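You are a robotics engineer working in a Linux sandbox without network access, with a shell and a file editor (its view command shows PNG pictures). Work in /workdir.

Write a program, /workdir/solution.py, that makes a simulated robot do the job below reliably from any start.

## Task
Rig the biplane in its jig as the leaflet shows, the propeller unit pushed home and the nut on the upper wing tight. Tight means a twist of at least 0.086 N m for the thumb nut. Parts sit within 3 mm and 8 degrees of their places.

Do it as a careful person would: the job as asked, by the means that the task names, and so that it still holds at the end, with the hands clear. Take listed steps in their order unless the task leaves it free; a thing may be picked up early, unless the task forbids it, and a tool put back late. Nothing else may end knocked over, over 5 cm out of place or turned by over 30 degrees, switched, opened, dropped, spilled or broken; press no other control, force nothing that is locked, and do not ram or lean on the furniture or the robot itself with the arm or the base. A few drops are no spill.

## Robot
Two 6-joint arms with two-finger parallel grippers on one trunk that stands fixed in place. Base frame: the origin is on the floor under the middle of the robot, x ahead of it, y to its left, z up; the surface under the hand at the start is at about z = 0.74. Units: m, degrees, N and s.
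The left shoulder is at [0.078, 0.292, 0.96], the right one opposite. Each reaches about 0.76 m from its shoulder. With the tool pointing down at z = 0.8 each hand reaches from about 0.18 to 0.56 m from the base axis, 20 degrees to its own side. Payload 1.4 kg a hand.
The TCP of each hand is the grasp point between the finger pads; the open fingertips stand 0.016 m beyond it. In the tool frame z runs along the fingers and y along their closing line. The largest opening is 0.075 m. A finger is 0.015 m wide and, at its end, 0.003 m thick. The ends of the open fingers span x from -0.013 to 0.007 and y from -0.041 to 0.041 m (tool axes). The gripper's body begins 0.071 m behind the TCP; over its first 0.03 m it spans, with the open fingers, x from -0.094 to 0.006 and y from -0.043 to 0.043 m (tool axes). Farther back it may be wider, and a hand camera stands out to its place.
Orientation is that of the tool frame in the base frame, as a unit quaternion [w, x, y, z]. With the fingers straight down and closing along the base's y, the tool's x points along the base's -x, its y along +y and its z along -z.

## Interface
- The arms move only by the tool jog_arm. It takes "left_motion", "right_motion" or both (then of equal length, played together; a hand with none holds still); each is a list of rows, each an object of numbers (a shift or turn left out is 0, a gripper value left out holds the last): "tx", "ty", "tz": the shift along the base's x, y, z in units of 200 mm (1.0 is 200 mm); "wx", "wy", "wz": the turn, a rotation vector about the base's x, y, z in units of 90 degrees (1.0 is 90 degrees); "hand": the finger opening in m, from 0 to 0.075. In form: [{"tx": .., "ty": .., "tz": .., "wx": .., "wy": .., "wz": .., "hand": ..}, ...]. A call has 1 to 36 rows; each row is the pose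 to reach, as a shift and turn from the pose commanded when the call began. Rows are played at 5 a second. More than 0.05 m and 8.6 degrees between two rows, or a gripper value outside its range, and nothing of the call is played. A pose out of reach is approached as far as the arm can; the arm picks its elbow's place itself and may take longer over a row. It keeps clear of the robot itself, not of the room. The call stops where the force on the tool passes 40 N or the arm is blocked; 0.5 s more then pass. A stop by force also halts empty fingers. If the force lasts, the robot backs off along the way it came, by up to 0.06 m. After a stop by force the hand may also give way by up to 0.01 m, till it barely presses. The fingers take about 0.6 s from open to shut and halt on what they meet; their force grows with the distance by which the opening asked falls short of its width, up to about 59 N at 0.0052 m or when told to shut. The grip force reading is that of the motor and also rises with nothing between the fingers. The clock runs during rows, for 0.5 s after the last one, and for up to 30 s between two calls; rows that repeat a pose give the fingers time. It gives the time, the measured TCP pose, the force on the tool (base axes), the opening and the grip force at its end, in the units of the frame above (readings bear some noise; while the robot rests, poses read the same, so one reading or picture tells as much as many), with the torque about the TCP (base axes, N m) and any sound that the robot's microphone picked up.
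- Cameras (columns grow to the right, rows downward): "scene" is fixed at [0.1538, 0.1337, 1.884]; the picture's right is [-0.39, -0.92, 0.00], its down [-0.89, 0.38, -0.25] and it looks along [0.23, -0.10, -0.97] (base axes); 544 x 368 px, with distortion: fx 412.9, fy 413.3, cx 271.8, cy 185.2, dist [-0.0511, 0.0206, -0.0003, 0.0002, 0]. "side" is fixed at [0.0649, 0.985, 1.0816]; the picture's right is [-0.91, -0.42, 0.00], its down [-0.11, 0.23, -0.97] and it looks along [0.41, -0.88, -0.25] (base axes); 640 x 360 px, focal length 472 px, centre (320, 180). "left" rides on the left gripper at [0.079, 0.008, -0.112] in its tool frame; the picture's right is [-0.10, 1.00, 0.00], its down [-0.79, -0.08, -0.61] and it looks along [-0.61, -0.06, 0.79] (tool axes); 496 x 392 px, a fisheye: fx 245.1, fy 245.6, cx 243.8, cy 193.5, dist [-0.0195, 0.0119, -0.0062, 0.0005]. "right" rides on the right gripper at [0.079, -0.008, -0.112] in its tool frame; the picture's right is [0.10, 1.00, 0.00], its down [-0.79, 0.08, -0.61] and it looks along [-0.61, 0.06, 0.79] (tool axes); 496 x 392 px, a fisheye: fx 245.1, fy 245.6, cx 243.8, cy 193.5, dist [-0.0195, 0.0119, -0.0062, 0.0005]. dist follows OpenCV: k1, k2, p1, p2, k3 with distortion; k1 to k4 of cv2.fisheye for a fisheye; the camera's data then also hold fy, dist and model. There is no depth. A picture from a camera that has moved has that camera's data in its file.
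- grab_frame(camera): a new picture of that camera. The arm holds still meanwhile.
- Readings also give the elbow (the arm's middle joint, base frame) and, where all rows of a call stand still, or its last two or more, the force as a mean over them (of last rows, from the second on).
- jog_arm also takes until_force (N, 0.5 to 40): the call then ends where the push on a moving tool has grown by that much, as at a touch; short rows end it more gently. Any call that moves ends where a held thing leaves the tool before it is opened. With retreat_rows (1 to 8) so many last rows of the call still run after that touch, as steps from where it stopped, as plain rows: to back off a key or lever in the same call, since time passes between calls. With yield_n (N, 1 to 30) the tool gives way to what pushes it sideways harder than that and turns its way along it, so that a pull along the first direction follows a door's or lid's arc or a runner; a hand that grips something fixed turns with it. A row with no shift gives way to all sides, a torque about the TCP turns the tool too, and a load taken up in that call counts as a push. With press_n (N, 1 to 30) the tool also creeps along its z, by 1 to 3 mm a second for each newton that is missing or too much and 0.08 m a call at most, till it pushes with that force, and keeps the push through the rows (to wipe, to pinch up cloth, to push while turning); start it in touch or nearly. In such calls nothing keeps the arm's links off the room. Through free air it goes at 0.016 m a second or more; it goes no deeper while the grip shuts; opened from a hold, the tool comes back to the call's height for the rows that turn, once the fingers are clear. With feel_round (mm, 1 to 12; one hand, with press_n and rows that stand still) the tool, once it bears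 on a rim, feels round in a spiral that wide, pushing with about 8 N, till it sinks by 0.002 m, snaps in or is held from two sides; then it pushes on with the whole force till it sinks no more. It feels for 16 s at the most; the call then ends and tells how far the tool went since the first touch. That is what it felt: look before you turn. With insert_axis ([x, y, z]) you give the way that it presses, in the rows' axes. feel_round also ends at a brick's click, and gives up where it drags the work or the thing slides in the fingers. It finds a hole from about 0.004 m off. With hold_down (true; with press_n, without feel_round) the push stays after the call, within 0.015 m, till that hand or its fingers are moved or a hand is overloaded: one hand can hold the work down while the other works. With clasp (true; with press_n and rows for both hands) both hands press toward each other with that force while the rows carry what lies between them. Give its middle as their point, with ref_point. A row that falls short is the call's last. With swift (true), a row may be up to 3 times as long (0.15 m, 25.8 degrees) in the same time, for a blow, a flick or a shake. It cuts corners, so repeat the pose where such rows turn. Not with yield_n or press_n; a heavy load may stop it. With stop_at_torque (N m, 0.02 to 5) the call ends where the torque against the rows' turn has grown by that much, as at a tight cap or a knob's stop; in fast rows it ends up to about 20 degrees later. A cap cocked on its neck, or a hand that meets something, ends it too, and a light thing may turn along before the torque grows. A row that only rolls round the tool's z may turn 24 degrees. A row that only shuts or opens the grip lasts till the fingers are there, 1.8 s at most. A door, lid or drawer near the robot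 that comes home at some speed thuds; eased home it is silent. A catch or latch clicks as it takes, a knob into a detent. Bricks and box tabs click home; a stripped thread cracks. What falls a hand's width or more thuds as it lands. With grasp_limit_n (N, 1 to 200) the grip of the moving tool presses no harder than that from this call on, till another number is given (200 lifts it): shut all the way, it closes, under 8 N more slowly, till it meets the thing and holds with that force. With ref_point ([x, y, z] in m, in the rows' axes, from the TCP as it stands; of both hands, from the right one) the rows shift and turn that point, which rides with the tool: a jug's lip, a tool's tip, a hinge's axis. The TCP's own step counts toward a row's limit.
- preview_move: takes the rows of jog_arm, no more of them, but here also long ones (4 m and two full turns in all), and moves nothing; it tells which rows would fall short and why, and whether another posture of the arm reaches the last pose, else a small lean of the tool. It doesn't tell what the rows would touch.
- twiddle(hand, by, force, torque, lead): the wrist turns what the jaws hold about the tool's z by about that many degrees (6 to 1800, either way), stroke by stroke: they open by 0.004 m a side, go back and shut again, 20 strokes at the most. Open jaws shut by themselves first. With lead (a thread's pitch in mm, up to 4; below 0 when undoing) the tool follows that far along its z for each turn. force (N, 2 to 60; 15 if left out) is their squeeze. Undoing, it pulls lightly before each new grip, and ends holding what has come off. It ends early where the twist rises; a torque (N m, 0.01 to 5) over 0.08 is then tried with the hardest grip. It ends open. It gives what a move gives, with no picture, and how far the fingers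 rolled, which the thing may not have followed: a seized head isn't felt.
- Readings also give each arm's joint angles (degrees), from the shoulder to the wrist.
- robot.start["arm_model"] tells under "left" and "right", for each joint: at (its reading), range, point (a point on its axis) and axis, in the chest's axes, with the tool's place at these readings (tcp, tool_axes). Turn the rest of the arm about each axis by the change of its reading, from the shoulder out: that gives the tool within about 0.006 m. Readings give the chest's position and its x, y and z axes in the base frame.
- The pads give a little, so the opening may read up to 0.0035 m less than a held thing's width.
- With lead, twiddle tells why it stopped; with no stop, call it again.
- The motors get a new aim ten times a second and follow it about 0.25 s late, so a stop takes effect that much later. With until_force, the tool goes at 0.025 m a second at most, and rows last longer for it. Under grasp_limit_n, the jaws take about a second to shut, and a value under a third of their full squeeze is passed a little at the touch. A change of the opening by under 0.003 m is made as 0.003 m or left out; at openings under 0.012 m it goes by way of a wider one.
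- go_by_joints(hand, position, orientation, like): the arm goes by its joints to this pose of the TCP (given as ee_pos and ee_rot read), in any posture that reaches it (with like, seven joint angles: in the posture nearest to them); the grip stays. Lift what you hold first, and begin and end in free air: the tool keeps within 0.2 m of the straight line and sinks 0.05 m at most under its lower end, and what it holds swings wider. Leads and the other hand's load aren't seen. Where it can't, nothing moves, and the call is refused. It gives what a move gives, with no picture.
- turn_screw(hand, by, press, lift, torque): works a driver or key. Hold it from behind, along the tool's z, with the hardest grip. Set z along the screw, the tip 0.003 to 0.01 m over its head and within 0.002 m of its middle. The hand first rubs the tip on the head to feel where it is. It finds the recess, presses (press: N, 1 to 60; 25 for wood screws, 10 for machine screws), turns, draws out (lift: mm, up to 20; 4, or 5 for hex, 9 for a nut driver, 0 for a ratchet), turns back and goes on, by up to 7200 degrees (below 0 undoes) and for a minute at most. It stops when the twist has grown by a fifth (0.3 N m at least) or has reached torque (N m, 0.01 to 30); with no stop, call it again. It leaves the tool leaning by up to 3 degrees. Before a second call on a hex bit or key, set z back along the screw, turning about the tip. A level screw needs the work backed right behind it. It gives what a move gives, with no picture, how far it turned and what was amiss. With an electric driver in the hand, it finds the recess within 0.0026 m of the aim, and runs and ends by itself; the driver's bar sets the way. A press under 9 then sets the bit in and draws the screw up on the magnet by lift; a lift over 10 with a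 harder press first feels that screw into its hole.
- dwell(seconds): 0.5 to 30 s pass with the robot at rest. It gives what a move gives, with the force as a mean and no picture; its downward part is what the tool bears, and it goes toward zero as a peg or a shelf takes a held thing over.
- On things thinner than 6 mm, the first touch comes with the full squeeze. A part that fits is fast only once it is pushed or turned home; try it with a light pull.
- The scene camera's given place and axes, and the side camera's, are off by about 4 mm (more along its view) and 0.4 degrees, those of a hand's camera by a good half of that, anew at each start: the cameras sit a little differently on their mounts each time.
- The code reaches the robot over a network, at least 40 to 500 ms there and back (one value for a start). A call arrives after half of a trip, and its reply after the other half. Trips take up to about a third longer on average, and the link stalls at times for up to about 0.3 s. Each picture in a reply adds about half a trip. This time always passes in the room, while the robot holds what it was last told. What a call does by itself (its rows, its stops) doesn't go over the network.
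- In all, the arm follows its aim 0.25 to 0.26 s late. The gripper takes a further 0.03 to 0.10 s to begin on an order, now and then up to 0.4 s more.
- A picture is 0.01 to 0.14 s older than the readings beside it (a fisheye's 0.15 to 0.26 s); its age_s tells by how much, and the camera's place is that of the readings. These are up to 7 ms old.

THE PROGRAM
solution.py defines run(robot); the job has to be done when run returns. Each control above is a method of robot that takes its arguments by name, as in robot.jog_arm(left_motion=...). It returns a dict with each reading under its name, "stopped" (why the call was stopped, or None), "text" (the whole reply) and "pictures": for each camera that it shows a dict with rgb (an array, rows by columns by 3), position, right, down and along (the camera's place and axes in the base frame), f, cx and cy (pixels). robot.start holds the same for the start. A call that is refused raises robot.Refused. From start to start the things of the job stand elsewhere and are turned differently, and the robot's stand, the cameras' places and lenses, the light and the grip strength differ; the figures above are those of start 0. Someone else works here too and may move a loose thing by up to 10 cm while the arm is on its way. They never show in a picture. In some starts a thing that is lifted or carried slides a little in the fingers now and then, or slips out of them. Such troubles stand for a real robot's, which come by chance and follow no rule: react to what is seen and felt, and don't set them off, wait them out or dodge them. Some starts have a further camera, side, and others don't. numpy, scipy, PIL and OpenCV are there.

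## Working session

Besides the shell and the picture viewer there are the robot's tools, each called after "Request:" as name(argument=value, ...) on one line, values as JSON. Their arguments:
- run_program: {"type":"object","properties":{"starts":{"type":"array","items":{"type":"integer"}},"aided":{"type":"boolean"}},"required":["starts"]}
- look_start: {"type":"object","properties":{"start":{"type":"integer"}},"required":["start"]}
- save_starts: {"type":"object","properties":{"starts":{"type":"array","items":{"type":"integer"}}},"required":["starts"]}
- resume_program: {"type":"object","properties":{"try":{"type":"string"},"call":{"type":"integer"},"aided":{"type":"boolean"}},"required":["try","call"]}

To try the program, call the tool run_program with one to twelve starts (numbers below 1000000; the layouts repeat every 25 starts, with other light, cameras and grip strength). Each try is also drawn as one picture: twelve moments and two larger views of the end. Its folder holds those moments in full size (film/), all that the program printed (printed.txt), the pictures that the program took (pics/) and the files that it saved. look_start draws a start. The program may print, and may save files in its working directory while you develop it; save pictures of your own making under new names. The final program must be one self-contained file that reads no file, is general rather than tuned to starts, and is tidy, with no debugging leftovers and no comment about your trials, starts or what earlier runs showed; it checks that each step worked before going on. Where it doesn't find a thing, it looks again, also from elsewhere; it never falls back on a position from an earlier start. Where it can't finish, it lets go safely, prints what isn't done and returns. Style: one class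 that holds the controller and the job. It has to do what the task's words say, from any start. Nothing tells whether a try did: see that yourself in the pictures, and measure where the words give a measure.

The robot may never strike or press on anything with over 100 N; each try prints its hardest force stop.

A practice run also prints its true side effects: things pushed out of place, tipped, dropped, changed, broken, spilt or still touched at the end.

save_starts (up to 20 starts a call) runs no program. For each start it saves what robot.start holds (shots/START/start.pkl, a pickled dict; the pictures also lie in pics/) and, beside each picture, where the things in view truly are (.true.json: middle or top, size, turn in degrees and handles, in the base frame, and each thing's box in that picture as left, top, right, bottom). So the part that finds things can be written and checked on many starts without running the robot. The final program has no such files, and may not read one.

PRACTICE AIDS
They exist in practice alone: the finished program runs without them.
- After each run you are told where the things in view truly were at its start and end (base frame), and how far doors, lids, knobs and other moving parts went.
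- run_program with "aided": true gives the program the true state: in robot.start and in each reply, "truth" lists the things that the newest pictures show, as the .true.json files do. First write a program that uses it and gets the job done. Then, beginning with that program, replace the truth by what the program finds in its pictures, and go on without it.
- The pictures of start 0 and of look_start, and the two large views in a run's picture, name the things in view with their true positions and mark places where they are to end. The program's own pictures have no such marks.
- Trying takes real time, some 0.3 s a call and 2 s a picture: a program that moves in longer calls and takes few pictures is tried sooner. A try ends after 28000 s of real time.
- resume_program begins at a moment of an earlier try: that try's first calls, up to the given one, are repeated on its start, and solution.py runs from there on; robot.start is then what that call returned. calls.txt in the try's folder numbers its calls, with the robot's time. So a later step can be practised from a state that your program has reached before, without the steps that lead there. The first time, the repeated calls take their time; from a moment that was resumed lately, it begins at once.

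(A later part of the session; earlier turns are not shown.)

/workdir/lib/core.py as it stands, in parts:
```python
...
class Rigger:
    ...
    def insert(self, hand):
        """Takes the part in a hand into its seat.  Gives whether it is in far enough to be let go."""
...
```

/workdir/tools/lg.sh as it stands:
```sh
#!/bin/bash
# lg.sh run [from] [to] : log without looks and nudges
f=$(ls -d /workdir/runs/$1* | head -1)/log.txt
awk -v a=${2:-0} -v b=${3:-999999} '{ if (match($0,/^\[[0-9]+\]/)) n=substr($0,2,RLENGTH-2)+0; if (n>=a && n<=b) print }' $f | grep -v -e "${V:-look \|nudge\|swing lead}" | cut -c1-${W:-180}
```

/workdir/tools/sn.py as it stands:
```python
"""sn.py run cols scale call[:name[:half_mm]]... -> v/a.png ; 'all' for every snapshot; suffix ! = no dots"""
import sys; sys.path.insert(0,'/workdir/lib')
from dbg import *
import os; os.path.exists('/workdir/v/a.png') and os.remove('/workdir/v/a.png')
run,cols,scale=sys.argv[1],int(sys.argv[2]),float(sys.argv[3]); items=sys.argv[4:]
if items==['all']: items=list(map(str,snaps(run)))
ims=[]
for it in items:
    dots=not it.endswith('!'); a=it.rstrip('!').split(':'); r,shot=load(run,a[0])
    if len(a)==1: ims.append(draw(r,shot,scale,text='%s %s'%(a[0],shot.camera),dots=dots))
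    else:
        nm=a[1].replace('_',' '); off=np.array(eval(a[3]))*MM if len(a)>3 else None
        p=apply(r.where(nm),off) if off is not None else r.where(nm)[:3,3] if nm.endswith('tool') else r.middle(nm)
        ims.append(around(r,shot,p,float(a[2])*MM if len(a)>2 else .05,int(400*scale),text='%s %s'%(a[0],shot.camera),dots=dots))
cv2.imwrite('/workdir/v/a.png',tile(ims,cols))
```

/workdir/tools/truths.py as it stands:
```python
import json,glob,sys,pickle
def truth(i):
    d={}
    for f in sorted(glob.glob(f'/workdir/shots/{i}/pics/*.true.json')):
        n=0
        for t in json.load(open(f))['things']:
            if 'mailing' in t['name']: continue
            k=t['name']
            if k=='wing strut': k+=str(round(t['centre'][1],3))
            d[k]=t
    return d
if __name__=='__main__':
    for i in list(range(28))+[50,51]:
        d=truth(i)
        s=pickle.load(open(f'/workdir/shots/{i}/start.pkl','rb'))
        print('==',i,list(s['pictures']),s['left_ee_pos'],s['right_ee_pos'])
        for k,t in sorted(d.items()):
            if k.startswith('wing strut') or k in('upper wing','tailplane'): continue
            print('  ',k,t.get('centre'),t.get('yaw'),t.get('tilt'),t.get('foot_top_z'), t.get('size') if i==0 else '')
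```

```bash
cd /workdir && python3 tools/sn.py 040_start28 3 0.9 40 42 46 && V='nudge' tools/lg.sh 040_start28 26 52
```

```text
[26] MARK stock clock 74.7 cpu 13 13:40:34
[28] look left q 0.64 jig 190/0.58 LW 5/0.68 tai 23/0.55 UW 43/0.68 fus 205/0.63
[28] inspect fuselage True [-31.     0.83  32.95 -24.01   9.89   7.96] doubt 0.2
[28] plan fuselage left spot 2.7 lean 17 8 at [11.09  0.   17.59] 4.5s
[31] look left q 0.62 jig 184/0.63 tai 7/0.52 fin 5/0.74 LS 14/0.70 RS 11/0.77 UW 29/0.66 fus 202/0.56 pro 25/0.63 pyl 39/0.36 nut 30/0.58
[32] settle left True [-0.87 -1.19 -0.64  0.01  0.19 -0.2 ] in 1
[33] look left q 0.61 jig 192/0.64 tai 4/0.45 fin 5/0.77 LS 12/0.74 RS 10/0.81 UW 24/0.63 fus 218/0.52 pro 26/0.62 pyl 40/0.38 nut 30/0.64
[36] settle left True [ 0.54 -0.17 -0.89  0.54 -0.09 -0.18] in 3
[37] look left q 0.61 jig 188/0.63 fin 5/0.82 LS 12/0.79 RS 9/0.73 UW 20/0.59 fus 226/0.52 pro 25/0.63 pyl 45/0.38 nut 30/0.64
[40] look left q 0.66 jig 192/0.65 tai 4/0.53 fin 5/0.80 LS 13/0.71 RS 11/0.77 UW 26/0.63 pro 27/0.68 pyl 39/0.39 nut 30/0.64 fus 213/0.50
[40] take fuselage True width 25.4 force 27.7 off plan [ 0.38 -0.41 -0.72  1.    1.16 -0.1 ]
[42] look left q 0.76 fin 12/0.76 LS 18/0.84 RS 17/0.73 nut 5/0.11 fus 198/0.58
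[43] settle left True [ 0.42  0.7  -0.63  0.11 -0.05  0.21] in 1
[46] look left q 0.75 fin 11/0.72 LS 18/0.84 RS 17/0.79 nut 7/0.24 fus 194/0.19
[46] put_down fuselage True [-129.76 -222.53   37.7   -81.18   15.34    0.  ]
[47] SOUND ['heard: thud']
[49] look right q 0.68 jig 118/0.53 fin 8/0.81 LS 26/0.70 RS 18/0.77 pro 48/0.71 nut 8/0.70 fus 250/0.14
[49] search fuselage right False
[49] inspect fuselage False
[51] look scene q 0.78 jig 87/0.65 LW 31/0.65 tai 16/0.79 fin 3/0.86 LS 7/0.71 RS 6/0.82 UW 39/0.84 pro 16/0.82 pyl 6/0.69 nut 9/0.58
[51] search fuselage scene False
```

View /workdir/v/a.png

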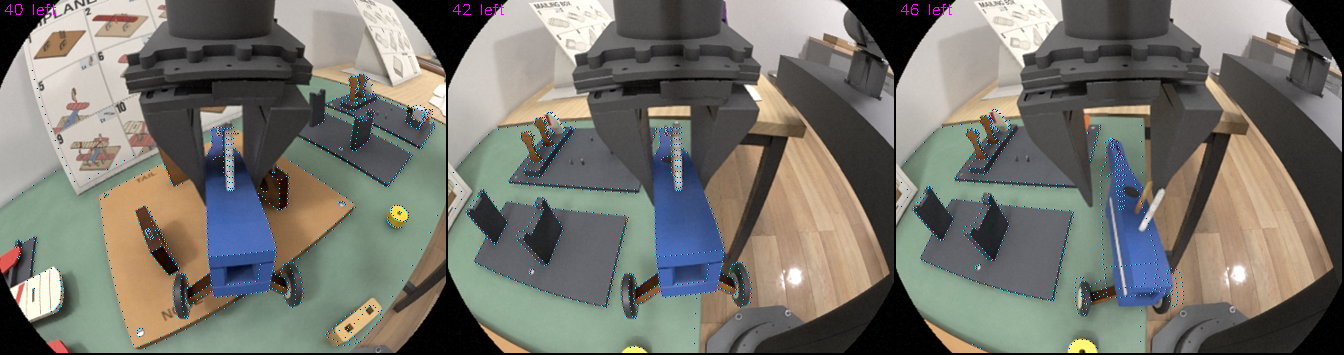

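```bash
cd /workdir && cat src/a_geometry.py | sed -n 1,185p; grep -n "def bench" -A8 src/b_models.py; grep -n "def fuselage" -A28 src/b_models.py
```

```text
"""Rigs the wooden biplane in its jig.

Every thing on the bench has a small model made of convex solids.  One Kalman
filter holds the poses of all things and the errors of both arms and is fed
with the models' edges as found in the pictures.  Grips, views and paths are
planned on a height map, and the soft joints are nudged until a part stands
over its seat.  Lengths are in m and angles in rad, but the models are in mm.
"""
import contextlib
import itertools
from types import SimpleNamespace as Bag

import cv2
import numpy as np
from scipy.spatial import ConvexHull, cKDTree
from scipy.spatial.transform import Rotation

MM, DEG = 1e-3, np.pi / 180
X, Y, Z = np.eye(3)
HANDS = ("left", "right")
OTHER = {"left": "right", "right": "left"}


# ---------------------------------------------------------------- geometry

def norm(v):
    return np.linalg.norm(v, axis=-1)


def unit(v):
    return v / (norm(v)[..., None] + 1e-12)


def skew(v):
    """The matrices of the cross product with v."""
    v = np.asarray(v, float)
    m = np.zeros(v.shape + (3,))
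    m[..., 2, 1], m[..., 0, 2], m[..., 1, 0] = v[..., 0], v[..., 1], v[..., 2]
    return m - m.swapaxes(-1, -2)


def pose(place=(0, 0, 0), turn=(0, 0, 0)):
    """Poses (4 by 4) from places and rotation vectors."""
    place, turn = np.broadcast_arrays(np.asarray(place, float), np.asarray(turn, float))
    angle = np.sqrt((turn * turn).sum(-1))[..., None, None] + 1e-12
    k = skew(turn) / angle
    m = np.zeros(place.shape[:-1] + (4, 4))
    m[..., :3, :3] = np.eye(3) + np.sin(angle) * k + (1 - np.cos(angle)) * (k @ k)
    m[..., :3, 3], m[..., 3, 3] = place, 1
    return m


def turned(axis, angle):
    return pose(turn=np.multiply.outer(angle, axis))


def from_axes(x, y, z, place):
    m = pose(place + 0 * x)
    m[..., :3, :3] = np.stack([x, y, z], -1)
    return m


def upright(up):
    """The shortest turn that points a direction upward."""
    axis = np.cross(unit(np.array(up, float)), Z)
    return turned(unit(axis) if norm(axis) > 1e-6 else X, np.arctan2(norm(axis), unit(np.array(up, float))[2]))


def inverse(m):
    out = np.zeros(m.shape)
    out[..., :3, :3] = m[..., :3, :3].swapaxes(-1, -2)
    out[..., :3, 3:] = -out[..., :3, :3] @ m[..., :3, 3:]
    out[..., 3, 3] = 1
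    return out


def apply(m, points):
    """Points (n by 3) or one point, moved by one pose or by many."""
    points = np.asarray(points, float)
    if points.ndim == 1:
        return m[..., :3, :3] @ points + m[..., :3, 3]
    return points @ m[..., :3, :3].swapaxes(-1, -2) + m[..., None, :3, 3]


def rotvec(m):
    return Rotation.from_matrix(m[..., :3, :3]).as_rotvec()


def shifted(m, step):
    """The pose m, shifted and turned about its own origin by six numbers."""
    out = pose(turn=step[..., 3:]) @ m
    out[..., :3, 3] = m[..., :3, 3] + step[..., :3]
    return out


def difference(to, start):
    """The six numbers that take one pose to another."""
    return np.r_[to[:3, 3] - start[:3, 3], rotvec(to @ inverse(start))]


def lever(point):
    """Takes a shift and turn about the origin to the same about a point."""
    m = np.eye(6)
    m[:3, 3:] = -skew(point)
    return m


def pick(u, count):
    """Whole numbers under a count from numbers between -1 and 1."""
    return np.minimum((u + 1) / 2 * count, count - 1).astype(int)


def six(shift, turn):
    """Six numbers from shifts in mm and turns in degrees."""
    return np.r_[np.broadcast_to(shift, 3) * MM, np.broadcast_to(turn, 3) * DEG]


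# -------------------------------------------------------------------- arms

UPPER_ARM, FOREARM, WRIST, TOOL = 0.264, (0.245, 0.06), 0.074, (0.1664, 0.044)
JOINT_PLACES = [(0, 0, 0), (0.02, 0, 0), (0, 0, UPPER_ARM), (FOREARM[0], 0, FOREARM[1]), (WRIST, 0, 0), (0, 0, 0)]
JOINT_AXES = np.array([Z, Y, Y, Y, Z, X])
JOINT_SIGNS = {"left": np.array([-1, 1, 1, 1, 1, -1]), "right": np.array([1, 1, 1, 1, -1, 1])}
JOINT_LOW = np.array([-110, -70, -57, -85, -78, -115]) * DEG
JOINT_HIGH = np.array([110, 110, 78, 85, 78, 115]) * DEG
FLANGE = pose((TOOL[0], 0, -TOOL[1]), 90 * DEG * Y)
STIFFNESS = np.array([80, 80, 80, 10, 10, 10.0])
DEAD_BAND = np.array([0.45, 1.4, 0.9, 1.15, 1.1, 0.8]) * DEG
PULSE = np.array([0.95, 2.6, 1.5, 1.5, 1.55, 1.15]) * DEG
PULSE_GAIN = np.array([0.38, 0.7, 0.45, 0.42, 0.45, 0.42])
SCATTER = np.array([0.06, 0.2, 0.22, 0.12, 0.07, 0.07]) * DEG


def links(base, q):
    """The frames of the six links and of the tool."""
    out = [base]
    for j in range(6):
        out.append(out[-1] @ pose(JOINT_PLACES[j], q[..., j, None] * JOINT_AXES[j]))
    return np.stack(out[1:] + [out[-1] @ FLANGE], -3)


def screws(frames):
    """How the tool moves about the origin with each joint (6 by 6)."""
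    axes = (frames[..., :6, :3, :3] @ JOINT_AXES[:, :, None])[..., 0]
    return np.concatenate([np.cross(frames[..., :6, :3, 3], axes), axes], -1).swapaxes(-1, -2)


def weight_torques(frames):
    """What the arm's own weight asks of each joint."""
    masses = [(0, 0, 0, 0), (1.3, 0, 0, 0.13), (1.0, 0.12, 0, 0.03), (0.45, 0.04, 0, 0.02), (0.4, 0.02, 0, 0.02), (0.8, 0.075, 0, -0.005)]
    twists, total, out = screws(frames), 0, []
    for j in reversed(range(6)):
        force = -9.81 * masses[j][0] * Z
        moment = np.cross(apply(frames[..., j, :, :], masses[j][1:]), force)
        total = total + np.concatenate([force + 0 * moment, moment], -1)
        out.append((twists[..., j] * total).sum(-1))
    return np.stack(out[::-1], -1)


def joints_for(base, tool):
    """The joint angles of tool poses; out of reach the elbow's is beyond its range."""
    m = inverse(base) @ tool
    wrist = m[..., :3, 3] - TOOL[0] * m[..., :3, 2] - TOOL[1] * m[..., :3, 0]
    q1 = np.arctan2(wrist[..., 1], wrist[..., 0])
    m = turned(Z, -q1) @ m
    along, across = m[..., :3, 2], m[..., :3, 1]
    q5 = np.arcsin(np.clip(along[..., 1], -1, 1))
    pitch = np.arctan2(-along[..., 2], along[..., 0])
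    sin, cos = np.sin(pitch), np.cos(pitch)
    level = across[..., 1] * np.cos(q5) - (across[..., 0] * cos - across[..., 2] * sin) * np.sin(q5)
    q6 = np.arctan2(across[..., 0] * sin + across[..., 2] * cos, level)
    r = np.hypot(wrist[..., 0], wrist[..., 1]) - JOINT_PLACES[1][0] - WRIST * cos
    z = wrist[..., 2] + WRIST * sin
    forearm = np.hypot(*FOREARM)
    bend = np.arccos(np.clip((r * r + z * z - UPPER_ARM**2 - forearm**2) / (2 * UPPER_ARM * forearm), -1, 1))
    q2 = np.arctan2(r, z) - np.arctan2(forearm * np.sin(bend), UPPER_ARM + forearm * np.cos(bend))
    q3 = bend - np.arctan2(*FOREARM)
    return np.stack([q1, q2, q3, pitch - q2 - q3, q5, q6], -1)


def joint_room(q):
    """How far the joints are from the nearest end of a range."""
    return np.minimum(q - JOINT_LOW, JOINT_HIGH - q).min(-1)


45:def bench():
46-    return [box(-150, 332, -469, 488.6, -25, 0, "green")]
47-
48-
49-def jig():
50-    plate, top, post, thick, wide, notch, ears = 8.6, 44.8, 80, 3, 16, 58.4, 63.5
51-    solids = [box(-68, 135.7, -110, 110, 0, plate, "mdf"),
52-              box(post - thick, post + thick, -wide, wide, plate, notch, "mdf", "burnt", 0)]
53-    for k in BOTH:
116:def fuselage():
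117-    nose, kink, waist, boom, end, wide, slim, top, belly, deck, under = -57.9, -42.5, 38, 72.3, 135, 13, 7.7, 28, -4.9, 24.4, 10.2
118-    notch, lip, tail, axle, low, track = 26.2, 27.8, 116, -44, -23, 32
119-    sides = [[(nose, 0), (waist, 0), (waist, top), (kink, top), (nose, 25.9)],
120-             [(nose, 0), (nose, -3.2), (kink, belly), (-lip, belly), (-notch, -3), (-notch, 0)],
121-             [(notch, 0), (notch, -3), (lip, belly), (waist, belly), (waist, 0)]]
122-    solids = [prism(outline, -wide, wide, "blue", None, 1) for outline in sides]
123-    solids += [hull([(x, k * w, z) for x, w, *levels in ((waist, wide, belly, top), (boom, slim, under, deck)) for k in BOTH for z in levels], "blue"),
124-               box(boom, end, -slim, slim, under, deck, "blue"),
125-               rod(-13, 0, 1.9, top, 62.8, "steel"),
126-               hull([(x, y, z) for r, z in ((2.1, top), (2.1, 54.3), (0.7, 56.8)) for x, y in ring(5, 0, r, 8)], "birch"),
127-               mark(ring(29, 0, 7.5, 14), top, "grey"), mark(oblong(tail, 0, 6.4, 1.7), deck, "hole"),
128-               mark(oblong(0, 13, 7.2, 6.5), nose, "hole", 0),
129-               prism([(116.5, under), (123.5, under), (132.7, -1.2), (128.5, -1.2)], -1.5, 1.5, "walnut", None, 1)]
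130-    for k in BOTH:
131-        solids += [rod(tail + k * 13, 0, 1.5, deck, 28.4, "birch", n=6), mark(oblong(-9.3, 12, 46.5, 2.1), k * wide, "cream", 1),
132-                   rod(axle, low, 14, k * (track - 2), k * (track + 2), "black", 1, 14),
133-                   mark(ring(axle, low, 8.3, 12), k * (track + 2.3), "cream", 1),
134-                   prism([(k * 6.5, belly), (k * 13, belly), (k * (track - 2), low + 0.5), (k * (track - 2), low - 5)], axle - 4, axle + 4, "walnut", None, 0)]
135-    return solids
136-
137-
138-def strut():
139-    tab, wide, waist, foot, lower, upper, head = 8, 11.2, 6, 11, 24.2, 41, 53.9
140-    pieces = [[(6, 0), (tab, 2), (tab, foot)], [(wide, foot), (wide, 15.3), (waist, lower)], [(waist, lower), (waist, upper)],
141-              [(waist, upper), (wide, 50.5), (wide, head)], [(tab, head), (tab, 57.4), (6.3, 59.6)]]
142-    return [prism([(k * w, z) for w, z in piece for k in BOTH], -1.5, 1.5, "walnut", "burnt", 1) for piece in pieces]
143-
144-
```

```bash
cd /workdir && cat lib/dbg.py; cat tools/pl.py; grep -n "def height_map" -A45 src/c_vision.py
```

```text
import sys,pickle,time,glob; sys.path.insert(0,'/workdir/lib'); sys.path.insert(0,'/workdir/tools')
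from core import *
np.set_printoptions(precision=2,suppress=True,linewidth=170)
def tile(ims,cols):
    H=max(i.shape[0] for i in ims); W=max(i.shape[1] for i in ims)
    ims=[cv2.copyMakeBorder(i,0,H-i.shape[0]+2,0,W-i.shape[1]+2,0) for i in ims]
    while len(ims)%cols: ims.append(np.zeros_like(ims[0]))
    return np.vstack([np.hstack(ims[r:r+cols]) for r in range(0,len(ims),cols)])
def draw(r,shot,scale=1.5,box=None,names=None,gamma=.8,text='',dots=True):
    im=shot.image[...,::-1]; x0,y0,x1,y1=box or (0,0,im.shape[1],im.shape[0])
    im=cv2.copyMakeBorder(im,400,400,400,400,0)[y0+400:y1+400,x0+400:x1+400]
    im=np.clip((np.maximum(im,0)/max(np.percentile(im,99.5),1))**gamma*255,0,255).astype(np.uint8); im=cv2.resize(im,None,fx=scale,fy=scale,interpolation=cv2.INTER_CUBIC)
    if dots:
        e=r.edges_of(shot.camera,names or r.present,max(1,5/scale))
        for u in (e.pixel-[x0,y0]+.5)*scale-.5:
            if 1<=u[0]<im.shape[1]-1 and 0<=u[1]<im.shape[0]-1: im[int(round(u[1])),int(round(u[0]))]=(255,255,0); im[int(round(u[1])),int(round(u[0]))-1]=(90,0,90)
    if shot.camera in HANDS: im=im[::-1,::-1].copy()
    cv2.putText(im,text,(3,14),0,0.5,(255,0,255),1); return im
def around(r,shot,point,half=.04,size=400,**kw):
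    P=apply(inverse(r.where(shot.camera)),point); u=np.clip(np.round(project(shot.lens,P)).astype(int),-100,650); h=int(np.clip(half/norm(P)*shot.lens.focal[0],8,240))
    return draw(r,shot,size/(2*h),(u[0]-h,u[1]-h,u[0]+h,u[1]+h),**kw)
class Still:
    def __init__(s,i): s.start=pickle.load(open(f'/workdir/shots/{i}/start.pkl','rb'))
    def grab_frame(s,camera): return s.start
def ypr(m):
    return Rotation.from_matrix(m[:3,:3]).as_euler('ZYX',degrees=True)

def load(run,call):
    """Rigger and shot of a snapshot"""
    run=glob.glob('/workdir/runs/%s*'%run)[0]
    if not hasattr(load,'r'): load.r=Rigger(Still(0))
    r=Rigger.__new__(Rigger); vars(r).update(vars(load.r))
    mem,shot=pickle.load(open(f'{run}/snaps/{int(call):04d}.pkl','rb')); vars(r).update(mem); r.covariance=r.covariance.astype(float); shot.image=shot.image.astype(np.float32)
    import os
    for n in filter(None,os.environ.get('RE','').replace('_',' ').split(',')):
        if n in r.present:
            for _ in range(2): r.loosen(n,six(1,1.5)); r.fit(shot,[n],0)
            if os.environ.get('SAY') and n in shot.seen: print(call,n,'%.0f %.2f'%(shot.seen[n].count,shot.seen[n].fit))
    return r,shot
def mark_of(run,call):
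    run=glob.glob('/workdir/runs/%s*'%run)[0]
    r=Rigger(Still(0)); vars(r).update(pickle.load(open(f'{run}/marks/{int(call):04d}.pkl','rb'))); return r
def snaps(run): return sorted(int(f[-8:-4]) for f in glob.glob('/workdir/runs/%s*/snaps/*.pkl'%run))
def replies(run):
    out=[]
    with open(glob.glob('/workdir/runs/%s*'%run)[0]+'/replies.pkl','rb') as f:
        while True:
            try: out.append(pickle.load(f))
            except EOFError: return out
def mmdeg(v): return np.r_[v[:3]/MM,v[3:]/DEG]
import sys; sys.path.insert(0,'/workdir/lib')
from dbg import *
from truths import truth
def setup(i):
    r=Rigger(Still(i)); shot=r.find_bench(); tr=truth(i); f=tr['tail fin']['centre']; J=np.array([f[0]-.077,f[1]+.401,.74])
    ok=r.search(shot,'fuselage'); F=r.where('fuselage'); L=inverse(r.where('jig'))@r.where('leaflet'); L[0,3]=min(L[0,3],.26)
    r.lay_out(pose(J)); r.put('leaflet',pose(J)@L,six(1,1))
    for n,k in(('fuselage','fuselage'),('propeller','propeller unit'),('pylon','wing pylon'),('nut','thumb nut')):
        t=tr[k]; m=turned(Z,(t['yaw']+90)*DEG)
        if n=='fuselage' and ok: m=F
        elif t['tilt']>60: m=m@turned(X,90*DEG)
        m[:3,3]=t['centre']-m[:3,:3]@r.shapes[n].middle
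        if n=='fuselage' and ok: m[:3,3]=F[:3,3]; m[:2,3]+=(t['centre']-apply(F,r.shapes[n].middle))[:2]
        r.put(n,m,six(1,1))
    return r
def drop(r,n,p):
    m=p.end.copy()
    if PARTS[n].slack:
        m=m@inverse(p.twin); mid=apply(m,r.shapes[n].middle); ups=[unit(np.array(u,float)) for u in PARTS[n].ups if u is PARTS[n].ups[0] or np.dot(u,PARTS[n].ups[0])<.5]; ups+=[np.cross(Z,X)*np.cos(a)+X*np.sin(a) for a in np.arange(0,6.28,.05 if n=='nut' else 1.5708)]*(n in('nut','pylon')); m=upright(m[:3,:3]@max(ups,key=lambda u:m[2,:3]@u))@m; m[:3,3]+=mid-apply(m,r.shapes[n].middle)
        P=apply(m,r.shapes[n].skin); m[2,3]+=(height_at(r.terrain(n),P)-P[:,2]).max()
    r.put(n,m,six(1,1))
def show(r,n,p):
    if p is None: return '%s NONE'%n[:3]
    t=p.end@p.tool
    return '%s %s%s %.0f L%.0f'%(n[:3],'lr'[p.hand],'>SPOT'*p.spot,p.total,np.degrees(np.arccos(-t[2,2])))
if __name__=='__main__':
  for i in map(int,sys.argv[1:]):
    r=setup(i); t=time.time(); o=[]
    for n in('fuselage','propeller','pylon','nut'):
      for k in range(4):
        p=r.plan(n,True)
        if p is None or p.spot: o.append('early '+show(r,n,p))
        if p and p.spot: drop(r,n,p)
        else: break
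    for n in PARTS:
        for k in range(3):
            p=r.plan(n); o.append(show(r,n,p))
            if p is None or not p.spot: break
            drop(r,n,p)
        r.put(n,r.seat_of(n),six(1,1)); r.fitted.append(n)
    print(i,'|'.join(o),'%.0fs'%(time.time()-t),flush=True)
206:def height_map(bodies):
207-    """The highest point over each square millimetre of the room."""
208-    heights = np.zeros(MAP_CELLS, np.float32)
209-    for shape, place in bodies:
210-        normals = shape.normals @ place[:3, :3].T
211-        offsets = shape.offsets + normals @ place[:3, 3]
212-        for solid in shape.solids:
213-            if solid.flat:
214-                continue
215-            points = apply(place, solid.points)
216-            cells = (points[:, :2] - MAP_ORIGIN) / MM
217-            low, high = np.clip([np.floor(cells.min(0)), np.ceil(cells.max(0)) + 1], 0, MAP_CELLS).astype(int)
218-            if (high <= low).any():
219-                continue
220-            x, y = (np.float32(MAP_ORIGIN[k] + MM * np.arange(low[k], high[k])) for k in (0, 1))
221-            top = np.full(high - low, points[:, 2].max(), np.float32)
222-            for normal, offset in zip(normals[solid.faces], offsets[solid.faces]):
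223-                if 0.15 < normal[2] < 0.99999:
224-                    top = np.minimum(top, (offset - normal[0] * x[:, None] - normal[1] * y) / normal[2])
225-            inside = np.zeros(high - low, np.uint8)
226-            cv2.fillConvexPoly(inside, cv2.convexHull(np.rint(16 * (cells - low)[:, ::-1]).astype(np.int32)), 1, shift=4)
227-            patch = heights[low[0]:high[0], low[1]:high[1]]
228-            patch[:] = np.maximum(patch, top * inside)
229-    return {0: (heights, 1)}
230-
231-
232-def height_at(terrain, points, radius=0.0):
233-    """The highest point within about a radius of each of the points."""
234-    radius = int(round(1.25**np.round(np.log(radius / MM) / np.log(1.25)))) if radius >= 0.5 * MM else 0
235-    if radius not in terrain:
236-        heights, cell = terrain[0]
237-        while cell * 6 <= radius and cell < 16:
238-            heights, cell = np.maximum(heights[::2], heights[1::2]), cell * 2
239-            heights = np.maximum(heights[:, ::2], heights[:, 1::2])
240-        size = 2 * int(round(radius / cell)) + 1
241-        terrain[radius] = cv2.dilate(heights, cv2.getStructuringElement(cv2.MORPH_ELLIPSE, (size, size))), cell
242-    heights, cell = terrain[radius]
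243-    i, j = (np.clip(((points[..., k] - MAP_ORIGIN[k]) / MM + 0.5).astype(int) // cell, 0, heights.shape[k] - 1) for k in (0, 1))
244-    return heights[i, j]
245-
246-
```

```bash
cd /workdir && cat tools/truths.py; python3 - <<'E'
import sys; sys.path.insert(0,'tools')
from truths import truth
for i in range(25):
    t=truth(i); f=t['tail fin']['centre']; J=[f[0]-.077,f[1]+.401]
    print(i,'|'.join('%s (%4.0f %4.0f %3.0f) t%3.0f y%4.0f'%(k[-5:],(t[k]['centre'][0]-J[0])*1e3,(t[k]['centre'][1]-J[1])*1e3,t[k]['centre'][2]*1e3-740,t[k]['tilt'],t[k]['yaw']) for k in('fuselage','thumb nut','wing pylon','propeller unit')), 'J %.3f %.3f'%tuple(J))
E
V='nudge' tools/lg.sh 040_start27 49 76 | cut -c1-170; grep -n "def nut" -A10 src/b_models.py
```

```text
import json,glob,sys,pickle
def truth(i):
    d={}
    for f in sorted(glob.glob(f'/workdir/shots/{i}/pics/*.true.json')):
        n=0
        for t in json.load(open(f))['things']:
            if 'mailing' in t['name']: continue
            k=t['name']
            if k=='wing strut': k+=str(round(t['centre'][1],3))
            d[k]=t
    return d
if __name__=='__main__':
    for i in list(range(28))+[50,51]:
        d=truth(i)
        s=pickle.load(open(f'/workdir/shots/{i}/start.pkl','rb'))
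        print('==',i,list(s['pictures']),s['left_ee_pos'],s['right_ee_pos'])
        for k,t in sorted(d.items()):
            if k.startswith('wing strut') or k in('upper wing','tailplane'): continue
            print('  ',k,t.get('centre'),t.get('yaw'),t.get('tilt'),t.get('foot_top_z'), t.get('size') if i==0 else '')
0 elage (  48 -101  39) t 10 y  15|b nut ( 131 -159   6) t  0 y  96|pylon (-118  -81  11) t  0 y-166| unit ( -54 -365  31) t  0 y -90 J 0.465 0.115
1 elage (  38 -183  38) t  9 y  18|b nut (-106 -118   6) t  0 y  10|pylon (-102  -30  11) t  0 y-170| unit (  -5 -364  16) t  0 y -91 J 0.415 0.015
2 elage ( -62 -250  34) t 13 y  88|b nut (-100  -72   6) t  0 y 141|pylon ( 173 -281  11) t  0 y-179| unit (  -8 -367  16) t  0 y -92 J 0.465 -0.085
3 elage (   5  -17  40) t 13 y-115|b nut (-109 -130   6) t  0 y -54|pylon (-137  -24  11) t  0 y 172| unit ( -54 -365  31) t  0 y -90 J 0.465 0.115
4 elage (  59  -50  38) t  9 y  55|b nut ( -86  -99   6) t  0 y  41|pylon ( 136 -306   6) t 90 y  66| unit ( -54 -365  31) t  0 y -90 J 0.415 -0.085
5 elage (  -5   17  38) t 14 y 115|b nut ( 185 -383   6) t  0 y 135|pylon ( 149 -436  11) t  0 y -32| unit ( -54 -365  31) t  0 y -90 J 0.415 0.115
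6 elage ( 113 -194  35) t 15 y-157|b nut ( 229 -301   6) t  0 y -67|pylon (-128 -281  11) t  0 y -85| unit ( -54 -365  31) t  0 y -90 J 0.465 0.015
7 elage (  61  -65  49) t  1 y  65|b nut ( -95 -232   9) t 90 y -86|pylon (-129 -109  11) t  0 y 170| unit ( -59 -364  31) t  0 y -90 J 0.415 -0.085
8 elage (  40 -209  35) t 14 y-174|b nut (-108 -406   6) t  0 y 140|pylon (-123 -183  11) t  0 y   8| unit ( -54 -365  31) t  0 y -90 J 0.465 0.015
9 elage (  82  106  35) t 15 y -98|b nut (  95 -139   6) t  0 y   9|pylon ( 150 -270  11) t  0 y-146| unit ( -54 -365  31) t  0 y -90 J 0.465 -0.035
10 elage (  64    8  42) t 12 y 178|b nut ( 135 -157   6) t  0 y -99|pylon ( 212 -262  11) t  0 y  10| unit ( -54 -365  31) t  0 y -90 J 0.415 0.065
11 elage ( -17  -89  38) t  9 y -97|b nut (  71 -284   9) t 90 y   7|pylon ( 254 -264  11) t  0 y  47| unit ( -60 -360  31) t  0 y -90 J 0.415 0.015
12 elage (  24    3  58) t  1 y 143|b nut (-109 -129   6) t  0 y-123|pylon ( 194 -252  11) t  0 y  58| unit ( -54 -365  31) t  0 y -90 J 0.465 -0.035
13 elage ( -43  -56  38) t 14 y 164|b nut ( 284 -253   6) t  0 y -54|pylon ( 120 -452  11) t  0 y  86| unit ( -53 -366  31) t  0 y -86 J 0.465 0.015
14 elage ( -10  -87  38) t 14 y  98|b nut ( -20 -449   9) t 90 y 174|pylon ( 256 -270  11) t  0 y-159| unit ( -54 -365  31) t  0 y -90 J 0.465 -0.035
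15 elage ( 108  -12  42) t 12 y  -7|b nut (-113 -373   6) t  0 y 131|pylon (-121 -160  11) t  0 y 180| unit ( -14 -364  21) t 26 y -97 J 0.465 0.065
16 elage (  28 -215  57) t  0 y -90|b nut (-115 -399   6) t  0 y-160|pylon (-105 -107  11) t  0 y -38| unit ( -54 -365  31) t  0 y -90 J 0.515 -0.035
17 elage (-109  -55  33) t 12 y  18|b nut ( 112 -141   6) t  0 y-123|pylon (-118 -425  11) t  0 y  19| unit ( -53 -362  31) t  0 y -88 J 0.465 0.015
18 elage (  -7   -4  40) t 13 y -63|b nut ( 191 -176   6) t  0 y -63|pylon ( 247 -430  11) t  0 y-169| unit ( -54 -365  31) t  0 y -90 J 0.415 0.115
19 elage ( -72  -60  33) t 12 y  21|b nut ( 143 -254   6) t  0 y  56|pylon ( 140 -146  11) t  0 y -73| unit (  -6 -364  16) t  0 y -85 J 0.415 0.065
20 elage ( -44   24  38) t 14 y  90|b nut (-108  -88   6) t  0 y   4|pylon (-103  -44  11) t  0 y -18| unit ( -54 -365  31) t  0 y -90 J 0.465 -0.085
21 elage (  68  -77  49) t  1 y  53|b nut ( 158 -230   6) t  0 y  43|pylon (-103 -105  11) t  0 y-179| unit ( -54 -365  31) t  0 y -90 J 0.465 -0.085
22 elage ( 132 -132  35) t 15 y-180|b nut ( 284 -341   6) t  0 y -15|pylon (-120 -228  11) t  0 y-144| unit ( -54 -365  31) t  0 y -90 J 0.465 -0.035
23 elage ( -47  -37  55) t  3 y -25|b nut (  12 -243  11) t  0 y  80|pylon ( -24 -235  16) t  0 y  10| unit ( -54 -365  31) t  0 y -90 J 0.465 -0.085
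24 elage ( -69  -51  33) t 12 y-153|b nut ( 184 -275   6) t  0 y-149|pylon (  15 -225  16) t  0 y 105| unit (   8 -368  16) t  0 y -71 J 0.465 0.115
[49] refit pylon 0.26 -> 0.49 [ 1.97 -4.8  -3.14 -2.32 -0.38 -0.29]
[49] look right q 0.69 jig 103/0.52 LW 14/0.28 tai 8/0.51 fin 17/0.80 LS 21/0.57 RS 5/0.68 UW 16/0.67 fus 233/0.69 pro 53/0.71 nut 22/0.50 pyl 11/0.49
[49] inspect fuselage True [-103.11 -202.19   28.04  -94.1    11.77   -0.03] doubt 0.4
[49] plan fuselage right  0.3 lean 3 9 at [ 7.07  0.   18.99] 1.4s
[56] look right q 0.75 jig 17/0.76 fin 32/0.87 LS 39/0.77 RS 47/0.77 fus 106/0.64 pro 88/0.69 pyl 13/0.37
[56] inspect propeller True [   1.82 -367.11   16.09   -1.44    0.43 -179.84] doubt 0.4
[56] plan propeller right  2.5 lean 36 36 at [-9.95  0.   -3.14] 2.8s
[62] look right q 0.65 jig 106/0.58 LW 25/0.40 UW 15/0.74 pyl 24/0.64
[62] inspect pylon True [ 169.09 -290.89   13.67  125.14  -60.8   126.07] doubt 0.9
[62] plan pylon right  2.0 lean 24 72 at [8.23 0.   7.9 ] 2.2s
[64] look right q 0.63 jig 133/0.58 LW 31/0.37 tai 5/0.49 UW 16/0.69 fus 191/0.69 nut 31/0.48
[64] inspect nut True [-100.19  -72.2    16.47  124.97    1.72 -176.13] doubt 0.8
[64] plan nut right spot 51.7 lean 27 34 at [0.   0.   5.47] 4.7s
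[67] look right q 0.60 jig 235/0.64 LW 40/0.42 UW 34/0.65 fus 101/0.58 nut 22/0.37
[68] settle right True [ 0.28  1.01 -0.5   0.05 -0.18 -0.1 ] in 1
[69] look right q 0.59 jig 231/0.62 LW 40/0.50 UW 30/0.60 fus 115/0.57 nut 22/0.33
[71] settle right True [-0.46  0.17  0.19  0.22  0.65 -0.55] in 2
[72] look right q 0.56 jig 222/0.60 LW 28/0.43 UW 20/0.52 fus 125/0.56 nut 22/0.21
[75] look right q 0.62 jig 235/0.62 LW 37/0.47 UW 32/0.62 fus 125/0.60 nut 15/0.51
[75] take nut True width 17.8 force 26.9 off plan [ -1.22   2.28  -1.71 -15.76  -6.09  -1.43]
[75] put_down nut False [-100.97  -73.94   38.46 -166.07    4.57 -179.33]
[75] set_aside nut
[75] TROUBLE there is no room to put the nut down
[75] MARK trouble clock 172.6 cpu 37 13:42:01
[75] set_aside nut
[75] TROUBLE there is no room to put the nut down
[75] MARK trouble clock 172.6 cpu 37 13:42:01
[75] set_aside nut
[75] TROUBLE there is no room to put the nut down
[75] MARK trouble clock 172.6 cpu 37 13:42:01
[75] set_aside nut
[75] TROUBLE there is no room to put the nut down
[75] MARK trouble clock 172.6 cpu 37 13:42:01
[75] set_aside nut
[75] TROUBLE there is no room to put the nut down
[75] MARK trouble clock 172.6 cpu 37 13:42:01
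[75] set_aside nut
168:def nut():
169-    neck, top = 3.5, 12.8
170-    return [rod(0, 0, 9.9, neck, top, "yellow", n=20), rod(0, 0, 6.5, 0, neck, "yellow", n=12)] + [mark(ring(0, 0, 2.1, 8), z, "hole") for z in (0, top)]
171-
172-
173-def finger(k, *corners):
174-    """A piece of a finger from corners (x, inner y, outer y, z)."""
175-    return hull([(x, k * y, z) for x, inner, outer, z in corners for y in (inner, outer)], "robot")
176-
177-
178-FINGERTIP = np.array([(x, y, 16) for x in (-6, 7) for y in (-3, 3)]) * MM
```

```bash
cd /workdir && grep -E "search|refit (pylon|nut)" runs/040_start27/log.txt | cut -c1-150; python3 tools/sn.py 040_start27 4 0.8 '62:pylon:35' '62:pylon:35!' '64:nut:22' '64:nut:22!' '67:nut:22' '69:nut:22!' '72:nut:22' '75:nut:22'
```

```text
[3] search fuselage scene True [ -21.53 -254.71   25.64  176.08   12.74    0.02]
[3] search propeller scene True [   2.01 -365.95   17.25    0.5    -2.86 -170.47]
[3] search pylon scene True [ 173.53 -288.04   21.21  142.53  -71.8   138.14]
[3] search nut scene True [-101.11  -71.68   13.54  125.81    0.35 -175.29]
[22] refit pylon 0.28 -> 0.49 [ -2.98   0.79   0.21  -1.55  -2.26 -16.52]
[24] refit pylon 0.34 -> 0.48 [-0.33 -0.36 -0.66 -0.36 -8.74  1.76]
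[49] refit pylon 0.26 -> 0.49 [ 1.97 -4.8  -3.14 -2.32 -0.38 -0.29]
```

View /workdir/v/a.png

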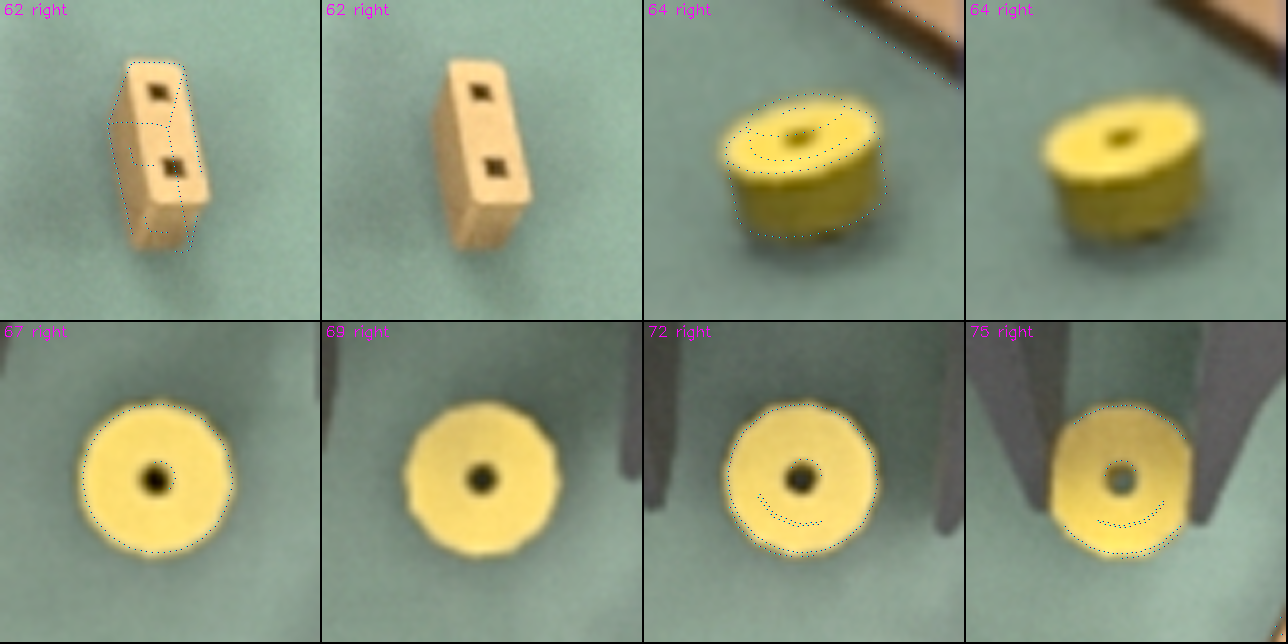

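```bash
cd /workdir && grep -E "TROUBLE|plan|take|put_down|STOP|SOUND|MARK|inspect|search|set_aside|DISPL|travel" runs/040_start30/log.txt | cut -c1-150 | head -120
```

```text
[3] search fuselage scene True [  32.94   33.37   32.05 -155.09   15.09    2.91]
[3] search propeller scene True [ -44.17 -364.82   30.49    2.88    1.3     8.19]
[3] search pylon scene True [ 160.4  -442.3     7.63 -114.73   13.37   76.09]
[3] search nut scene True [ 184.95 -383.41    1.6  -121.71  -14.84   -4.28]
[21] STOP jog_arm out of reach
[22] travel right False [ 59.29   9.96  44.87   7.34 -42.05  75.83] 0.1s
[27] MARK stock clock 82.0 cpu 12 13:40:37
[29] inspect fuselage True [  31.76   34.49   33.9  -155.28   14.41   -0.04] doubt 0.2
[29] plan fuselage right spot 2.8 lean 36 36 at [-23.35   0.    19.37] 5.6s
[50] take fuselage True width 25.5 force 25.1 off plan [-0.17 -0.08 -1.34 -1.07  0.67 -0.55]
[66] put_down fuselage True [-109.99  -98.08   28.46  -84.66   11.     -0.14]
[71] inspect fuselage True [-109.92  -97.43   28.05  -84.74   11.29   -0.16] doubt 0.4
[71] plan fuselage left  0.3 lean 0 12 at [ 6.72  0.   21.98] 1.3s
[73] inspect propeller True [ -44.52 -364.97   31.2     0.05   -0.08    0.08] doubt 0.4
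[73] plan propeller right  1.8 lean 19 19 at [-9.92  0.    2.42] 2.0s
[75] inspect pylon True [ 160.97 -441.3    11.75 -116.38    8.25   75.43] doubt 0.8
[75] plan pylon right spot 6.4 lean 48 17 at [ 0.    1.89 12.4 ] 3.8s
[82] take pylon False width 49.8 force 0.2 off plan [  30.13   -5.6   -36.56 -155.95   62.15   64.38]
[85] search pylon right False
[85] inspect pylon False
[87] search pylon scene True [ 259.91 -447.85    5.76 -122.23   -0.41   71.15]
[88] STOP jog_arm out of reach
[89] travel right False [  4.2   48.63  11.29 -33.18  -4.72 -36.26] 0.2s
[90] STOP jog_arm out of reach
[91] travel right False [  6.62  47.14  16.24 -46.28 -20.51 -36.08] 0.2s
[92] STOP jog_arm out of reach
[93] travel right False [  6.06  49.95 -14.84  13.24 -33.95   8.02] 0.1s
[100] inspect pylon True [ 258.74 -447.42   13.09 -123.52    0.96   78.51] doubt 1.8
[100] plan pylon right spot 5.3 lean 53 18 at [ 0.    0.51 14.04] 3.9s
[111] take pylon True width 33.4 force 31.3 off plan [ 0.08  0.   -1.47 -0.09 -0.12 -0.  ]
[119] put_down pylon True [  25.24 -321.15    4.08  173.18   16.69    0.03]
[126] inspect pylon True [  22.98 -322.07    0.18  169.57   16.11    0.88] doubt 0.8
[126] plan pylon left  1.6 lean 47 31 at [-3.04  0.   17.95] 0.9s
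[133] inspect nut True [ 185.21 -382.94    0.23 -121.93   -0.3     0.18] doubt 0.6
[133] plan nut right  1.4 lean 20 20 at [ 0.   0.  11.2] 1.2s
[136] inspect lower wing True [-69.93 305.04  15.07  -0.    -0.18   0.01] doubt 0.4
[136] plan lower wing left  0.9 lean 4 4 at [0.  5.9 2. ] 0.3s
[146] take lower wing True width 50.9 force 31.5 off plan [ 0.64  0.59 -0.52  0.12  0.34 -0.1 ]
[156] MARK ready lower wing clock 430.9 cpu 49 13:44:44
[232] MARK entered lower wing clock 525.8 cpu 54 13:46:21
[257] MARK inserted lower wing clock 562.5 cpu 56 13:46:58
[266] MARK fitted lower wing clock 575.2 cpu 56 13:47:07
[274] inspect fuselage True [-110.    -97.16   27.58  -84.8    11.51    0.09] doubt 0.2
[274] plan fuselage left  0.2 lean 8 4 at [11.5   0.   18.06] 1.5s
[288] take fuselage True width 25.5 force 26.2 off plan [ 0.72 -0.05  1.03 -0.83  0.74  0.29]
[299] MARK ready fuselage clock 658.0 cpu 62 13:48:11
[335] MARK entered fuselage clock 709.4 cpu 65 13:49:07
[343] MARK inserted fuselage clock 719.8 cpu 65 13:49:20
[352] MARK fitted fuselage clock 732.6 cpu 66 13:49:29
[358] inspect tailplane True [ 92.29 304.87  14.75  -0.05  -0.16   0.04] doubt 0.4
[358] plan tailplane left  4.7 lean 9 10 at [ 0.5  20.67  1.5 ] 2.0s
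[373] take tailplane True width 36.9 force 25.7 off plan [ 1.13 -0.81 -1.15 -0.02 -0.21 -0.2 ]
[399] MARK ready tailplane clock 841.9 cpu 75 13:51:14
[563] MARK entered tailplane clock 1054.5 cpu 89 13:55:48
[563] MARK inserted tailplane clock 1054.5 cpu 89 13:55:48
[573]     confirm tailplane gaps [ 0.01 -0.44 -0.6   0.01 -0.44 -0.73] rot [-0.05  0.29 -0.01] doubt 0.87
[573] MARK fitted tailplane clock 1070.3 cpu 89 13:56:00
[578] inspect fin True [  72.   -401.23    5.05   -0.11    2.63   -0.13] doubt 0.5
[578] plan fin right  1.2 lean 48 50 at [ 1.85  0.   37.37] 0.5s
[589] take fin True width 2.3 force 33.9 off plan [-0.44 -0.25  0.03  0.16  0.05  0.4 ]
[603] MARK ready fin clock 1160.3 cpu 94 13:57:16
[631] MARK entered fin clock 1198.4 cpu 96 13:58:11
[631] MARK inserted fin clock 1198.4 cpu 96 13:58:11
[642] inspect fin True [115.47  -1.19  63.15  -0.26   1.02  -1.14] doubt 0.7
[642] MARK fitted fin clock 1231.6 cpu 97 13:58:37
[646] inspect propeller True [ -44.01 -365.25   31.2     0.1     0.01    0.11] doubt 0.3
[646] plan propeller right  1.9 lean 18 17 at [-11.25   0.     4.36] 2.5s
[658] take propeller True width 21.3 force 31.1 off plan [ 0.06 -0.53 -0.68  0.87 -2.07  1.92]
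[663] MARK ready propeller clock 1288.2 cpu 102 13:59:36
[726] MARK entered propeller clock 1365.4 cpu 113 14:01:39
[736] MARK inserted propeller clock 1384.7 cpu 115 14:02:12
[740] TROUBLE the propeller isn't pushed home
[740] MARK trouble clock 1391.1 cpu 115 14:02:19
[752] inspect pylon True [  19.57 -317.43   -5.45  176.68    0.3    -3.1 ] doubt 0.7
[752] plan pylon right  4.9 lean 31 31 at [ 4.81  0.   18.  ] 1.5s
[754] inspect pylon True [  19.94 -317.84   -5.55  177.3     1.42   -2.28] doubt 0.5
[754] plan pylon right  4.8 lean 31 30 at [-0.45  0.   18.  ] 1.7s
[769] take pylon False width 28.1 force 0.1 off plan [  21.28    1.32  -26.57    1.63   -0.69 -179.55]
[772] search pylon right True [  32.29 -306.9    11.46   -1.78   -0.52   90.59]
[779] inspect pylon True [  32.51 -306.76   11.1    -1.96   -0.46   90.74] doubt 1.0
[779] plan pylon NONE
[779] TROUBLE the pylon couldn't be gripped
[779] MARK trouble clock 1517.6 cpu 128 14:04:07
[787] inspect pylon True [  32.51 -306.84   11.04   -2.07   -0.27   90.2 ] doubt 0.4
[787] plan pylon NONE
[787] TROUBLE the pylon couldn't be gripped
[787] MARK trouble clock 1556.2 cpu 134 14:04:39
[795] inspect pylon True [  32.53 -306.83   11.07   -1.95    0.28   90.34] doubt 0.3
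[795] plan pylon NONE
[795] TROUBLE the pylon couldn't be gripped
[795] MARK trouble clock 1591.4 cpu 139 14:05:06
[808] inspect pylon True [  32.57 -306.91   11.05   -1.9     0.33   90.3 ] doubt 0.3
[808] plan pylon NONE
[808] TROUBLE the pylon couldn't be gripped
[808] MARK trouble clock 1634.0 cpu 145 14:05:36
[816] inspect pylon True [  32.59 -306.91   10.97   -1.91    0.47   89.93] doubt 0.3
[816] plan pylon NONE
[816] TROUBLE the pylon couldn't be gripped
[816] MARK trouble clock 1668.2 cpu 150 14:06:04
[817] MARK end clock 1678.5 cpu 150 14:06:11
```

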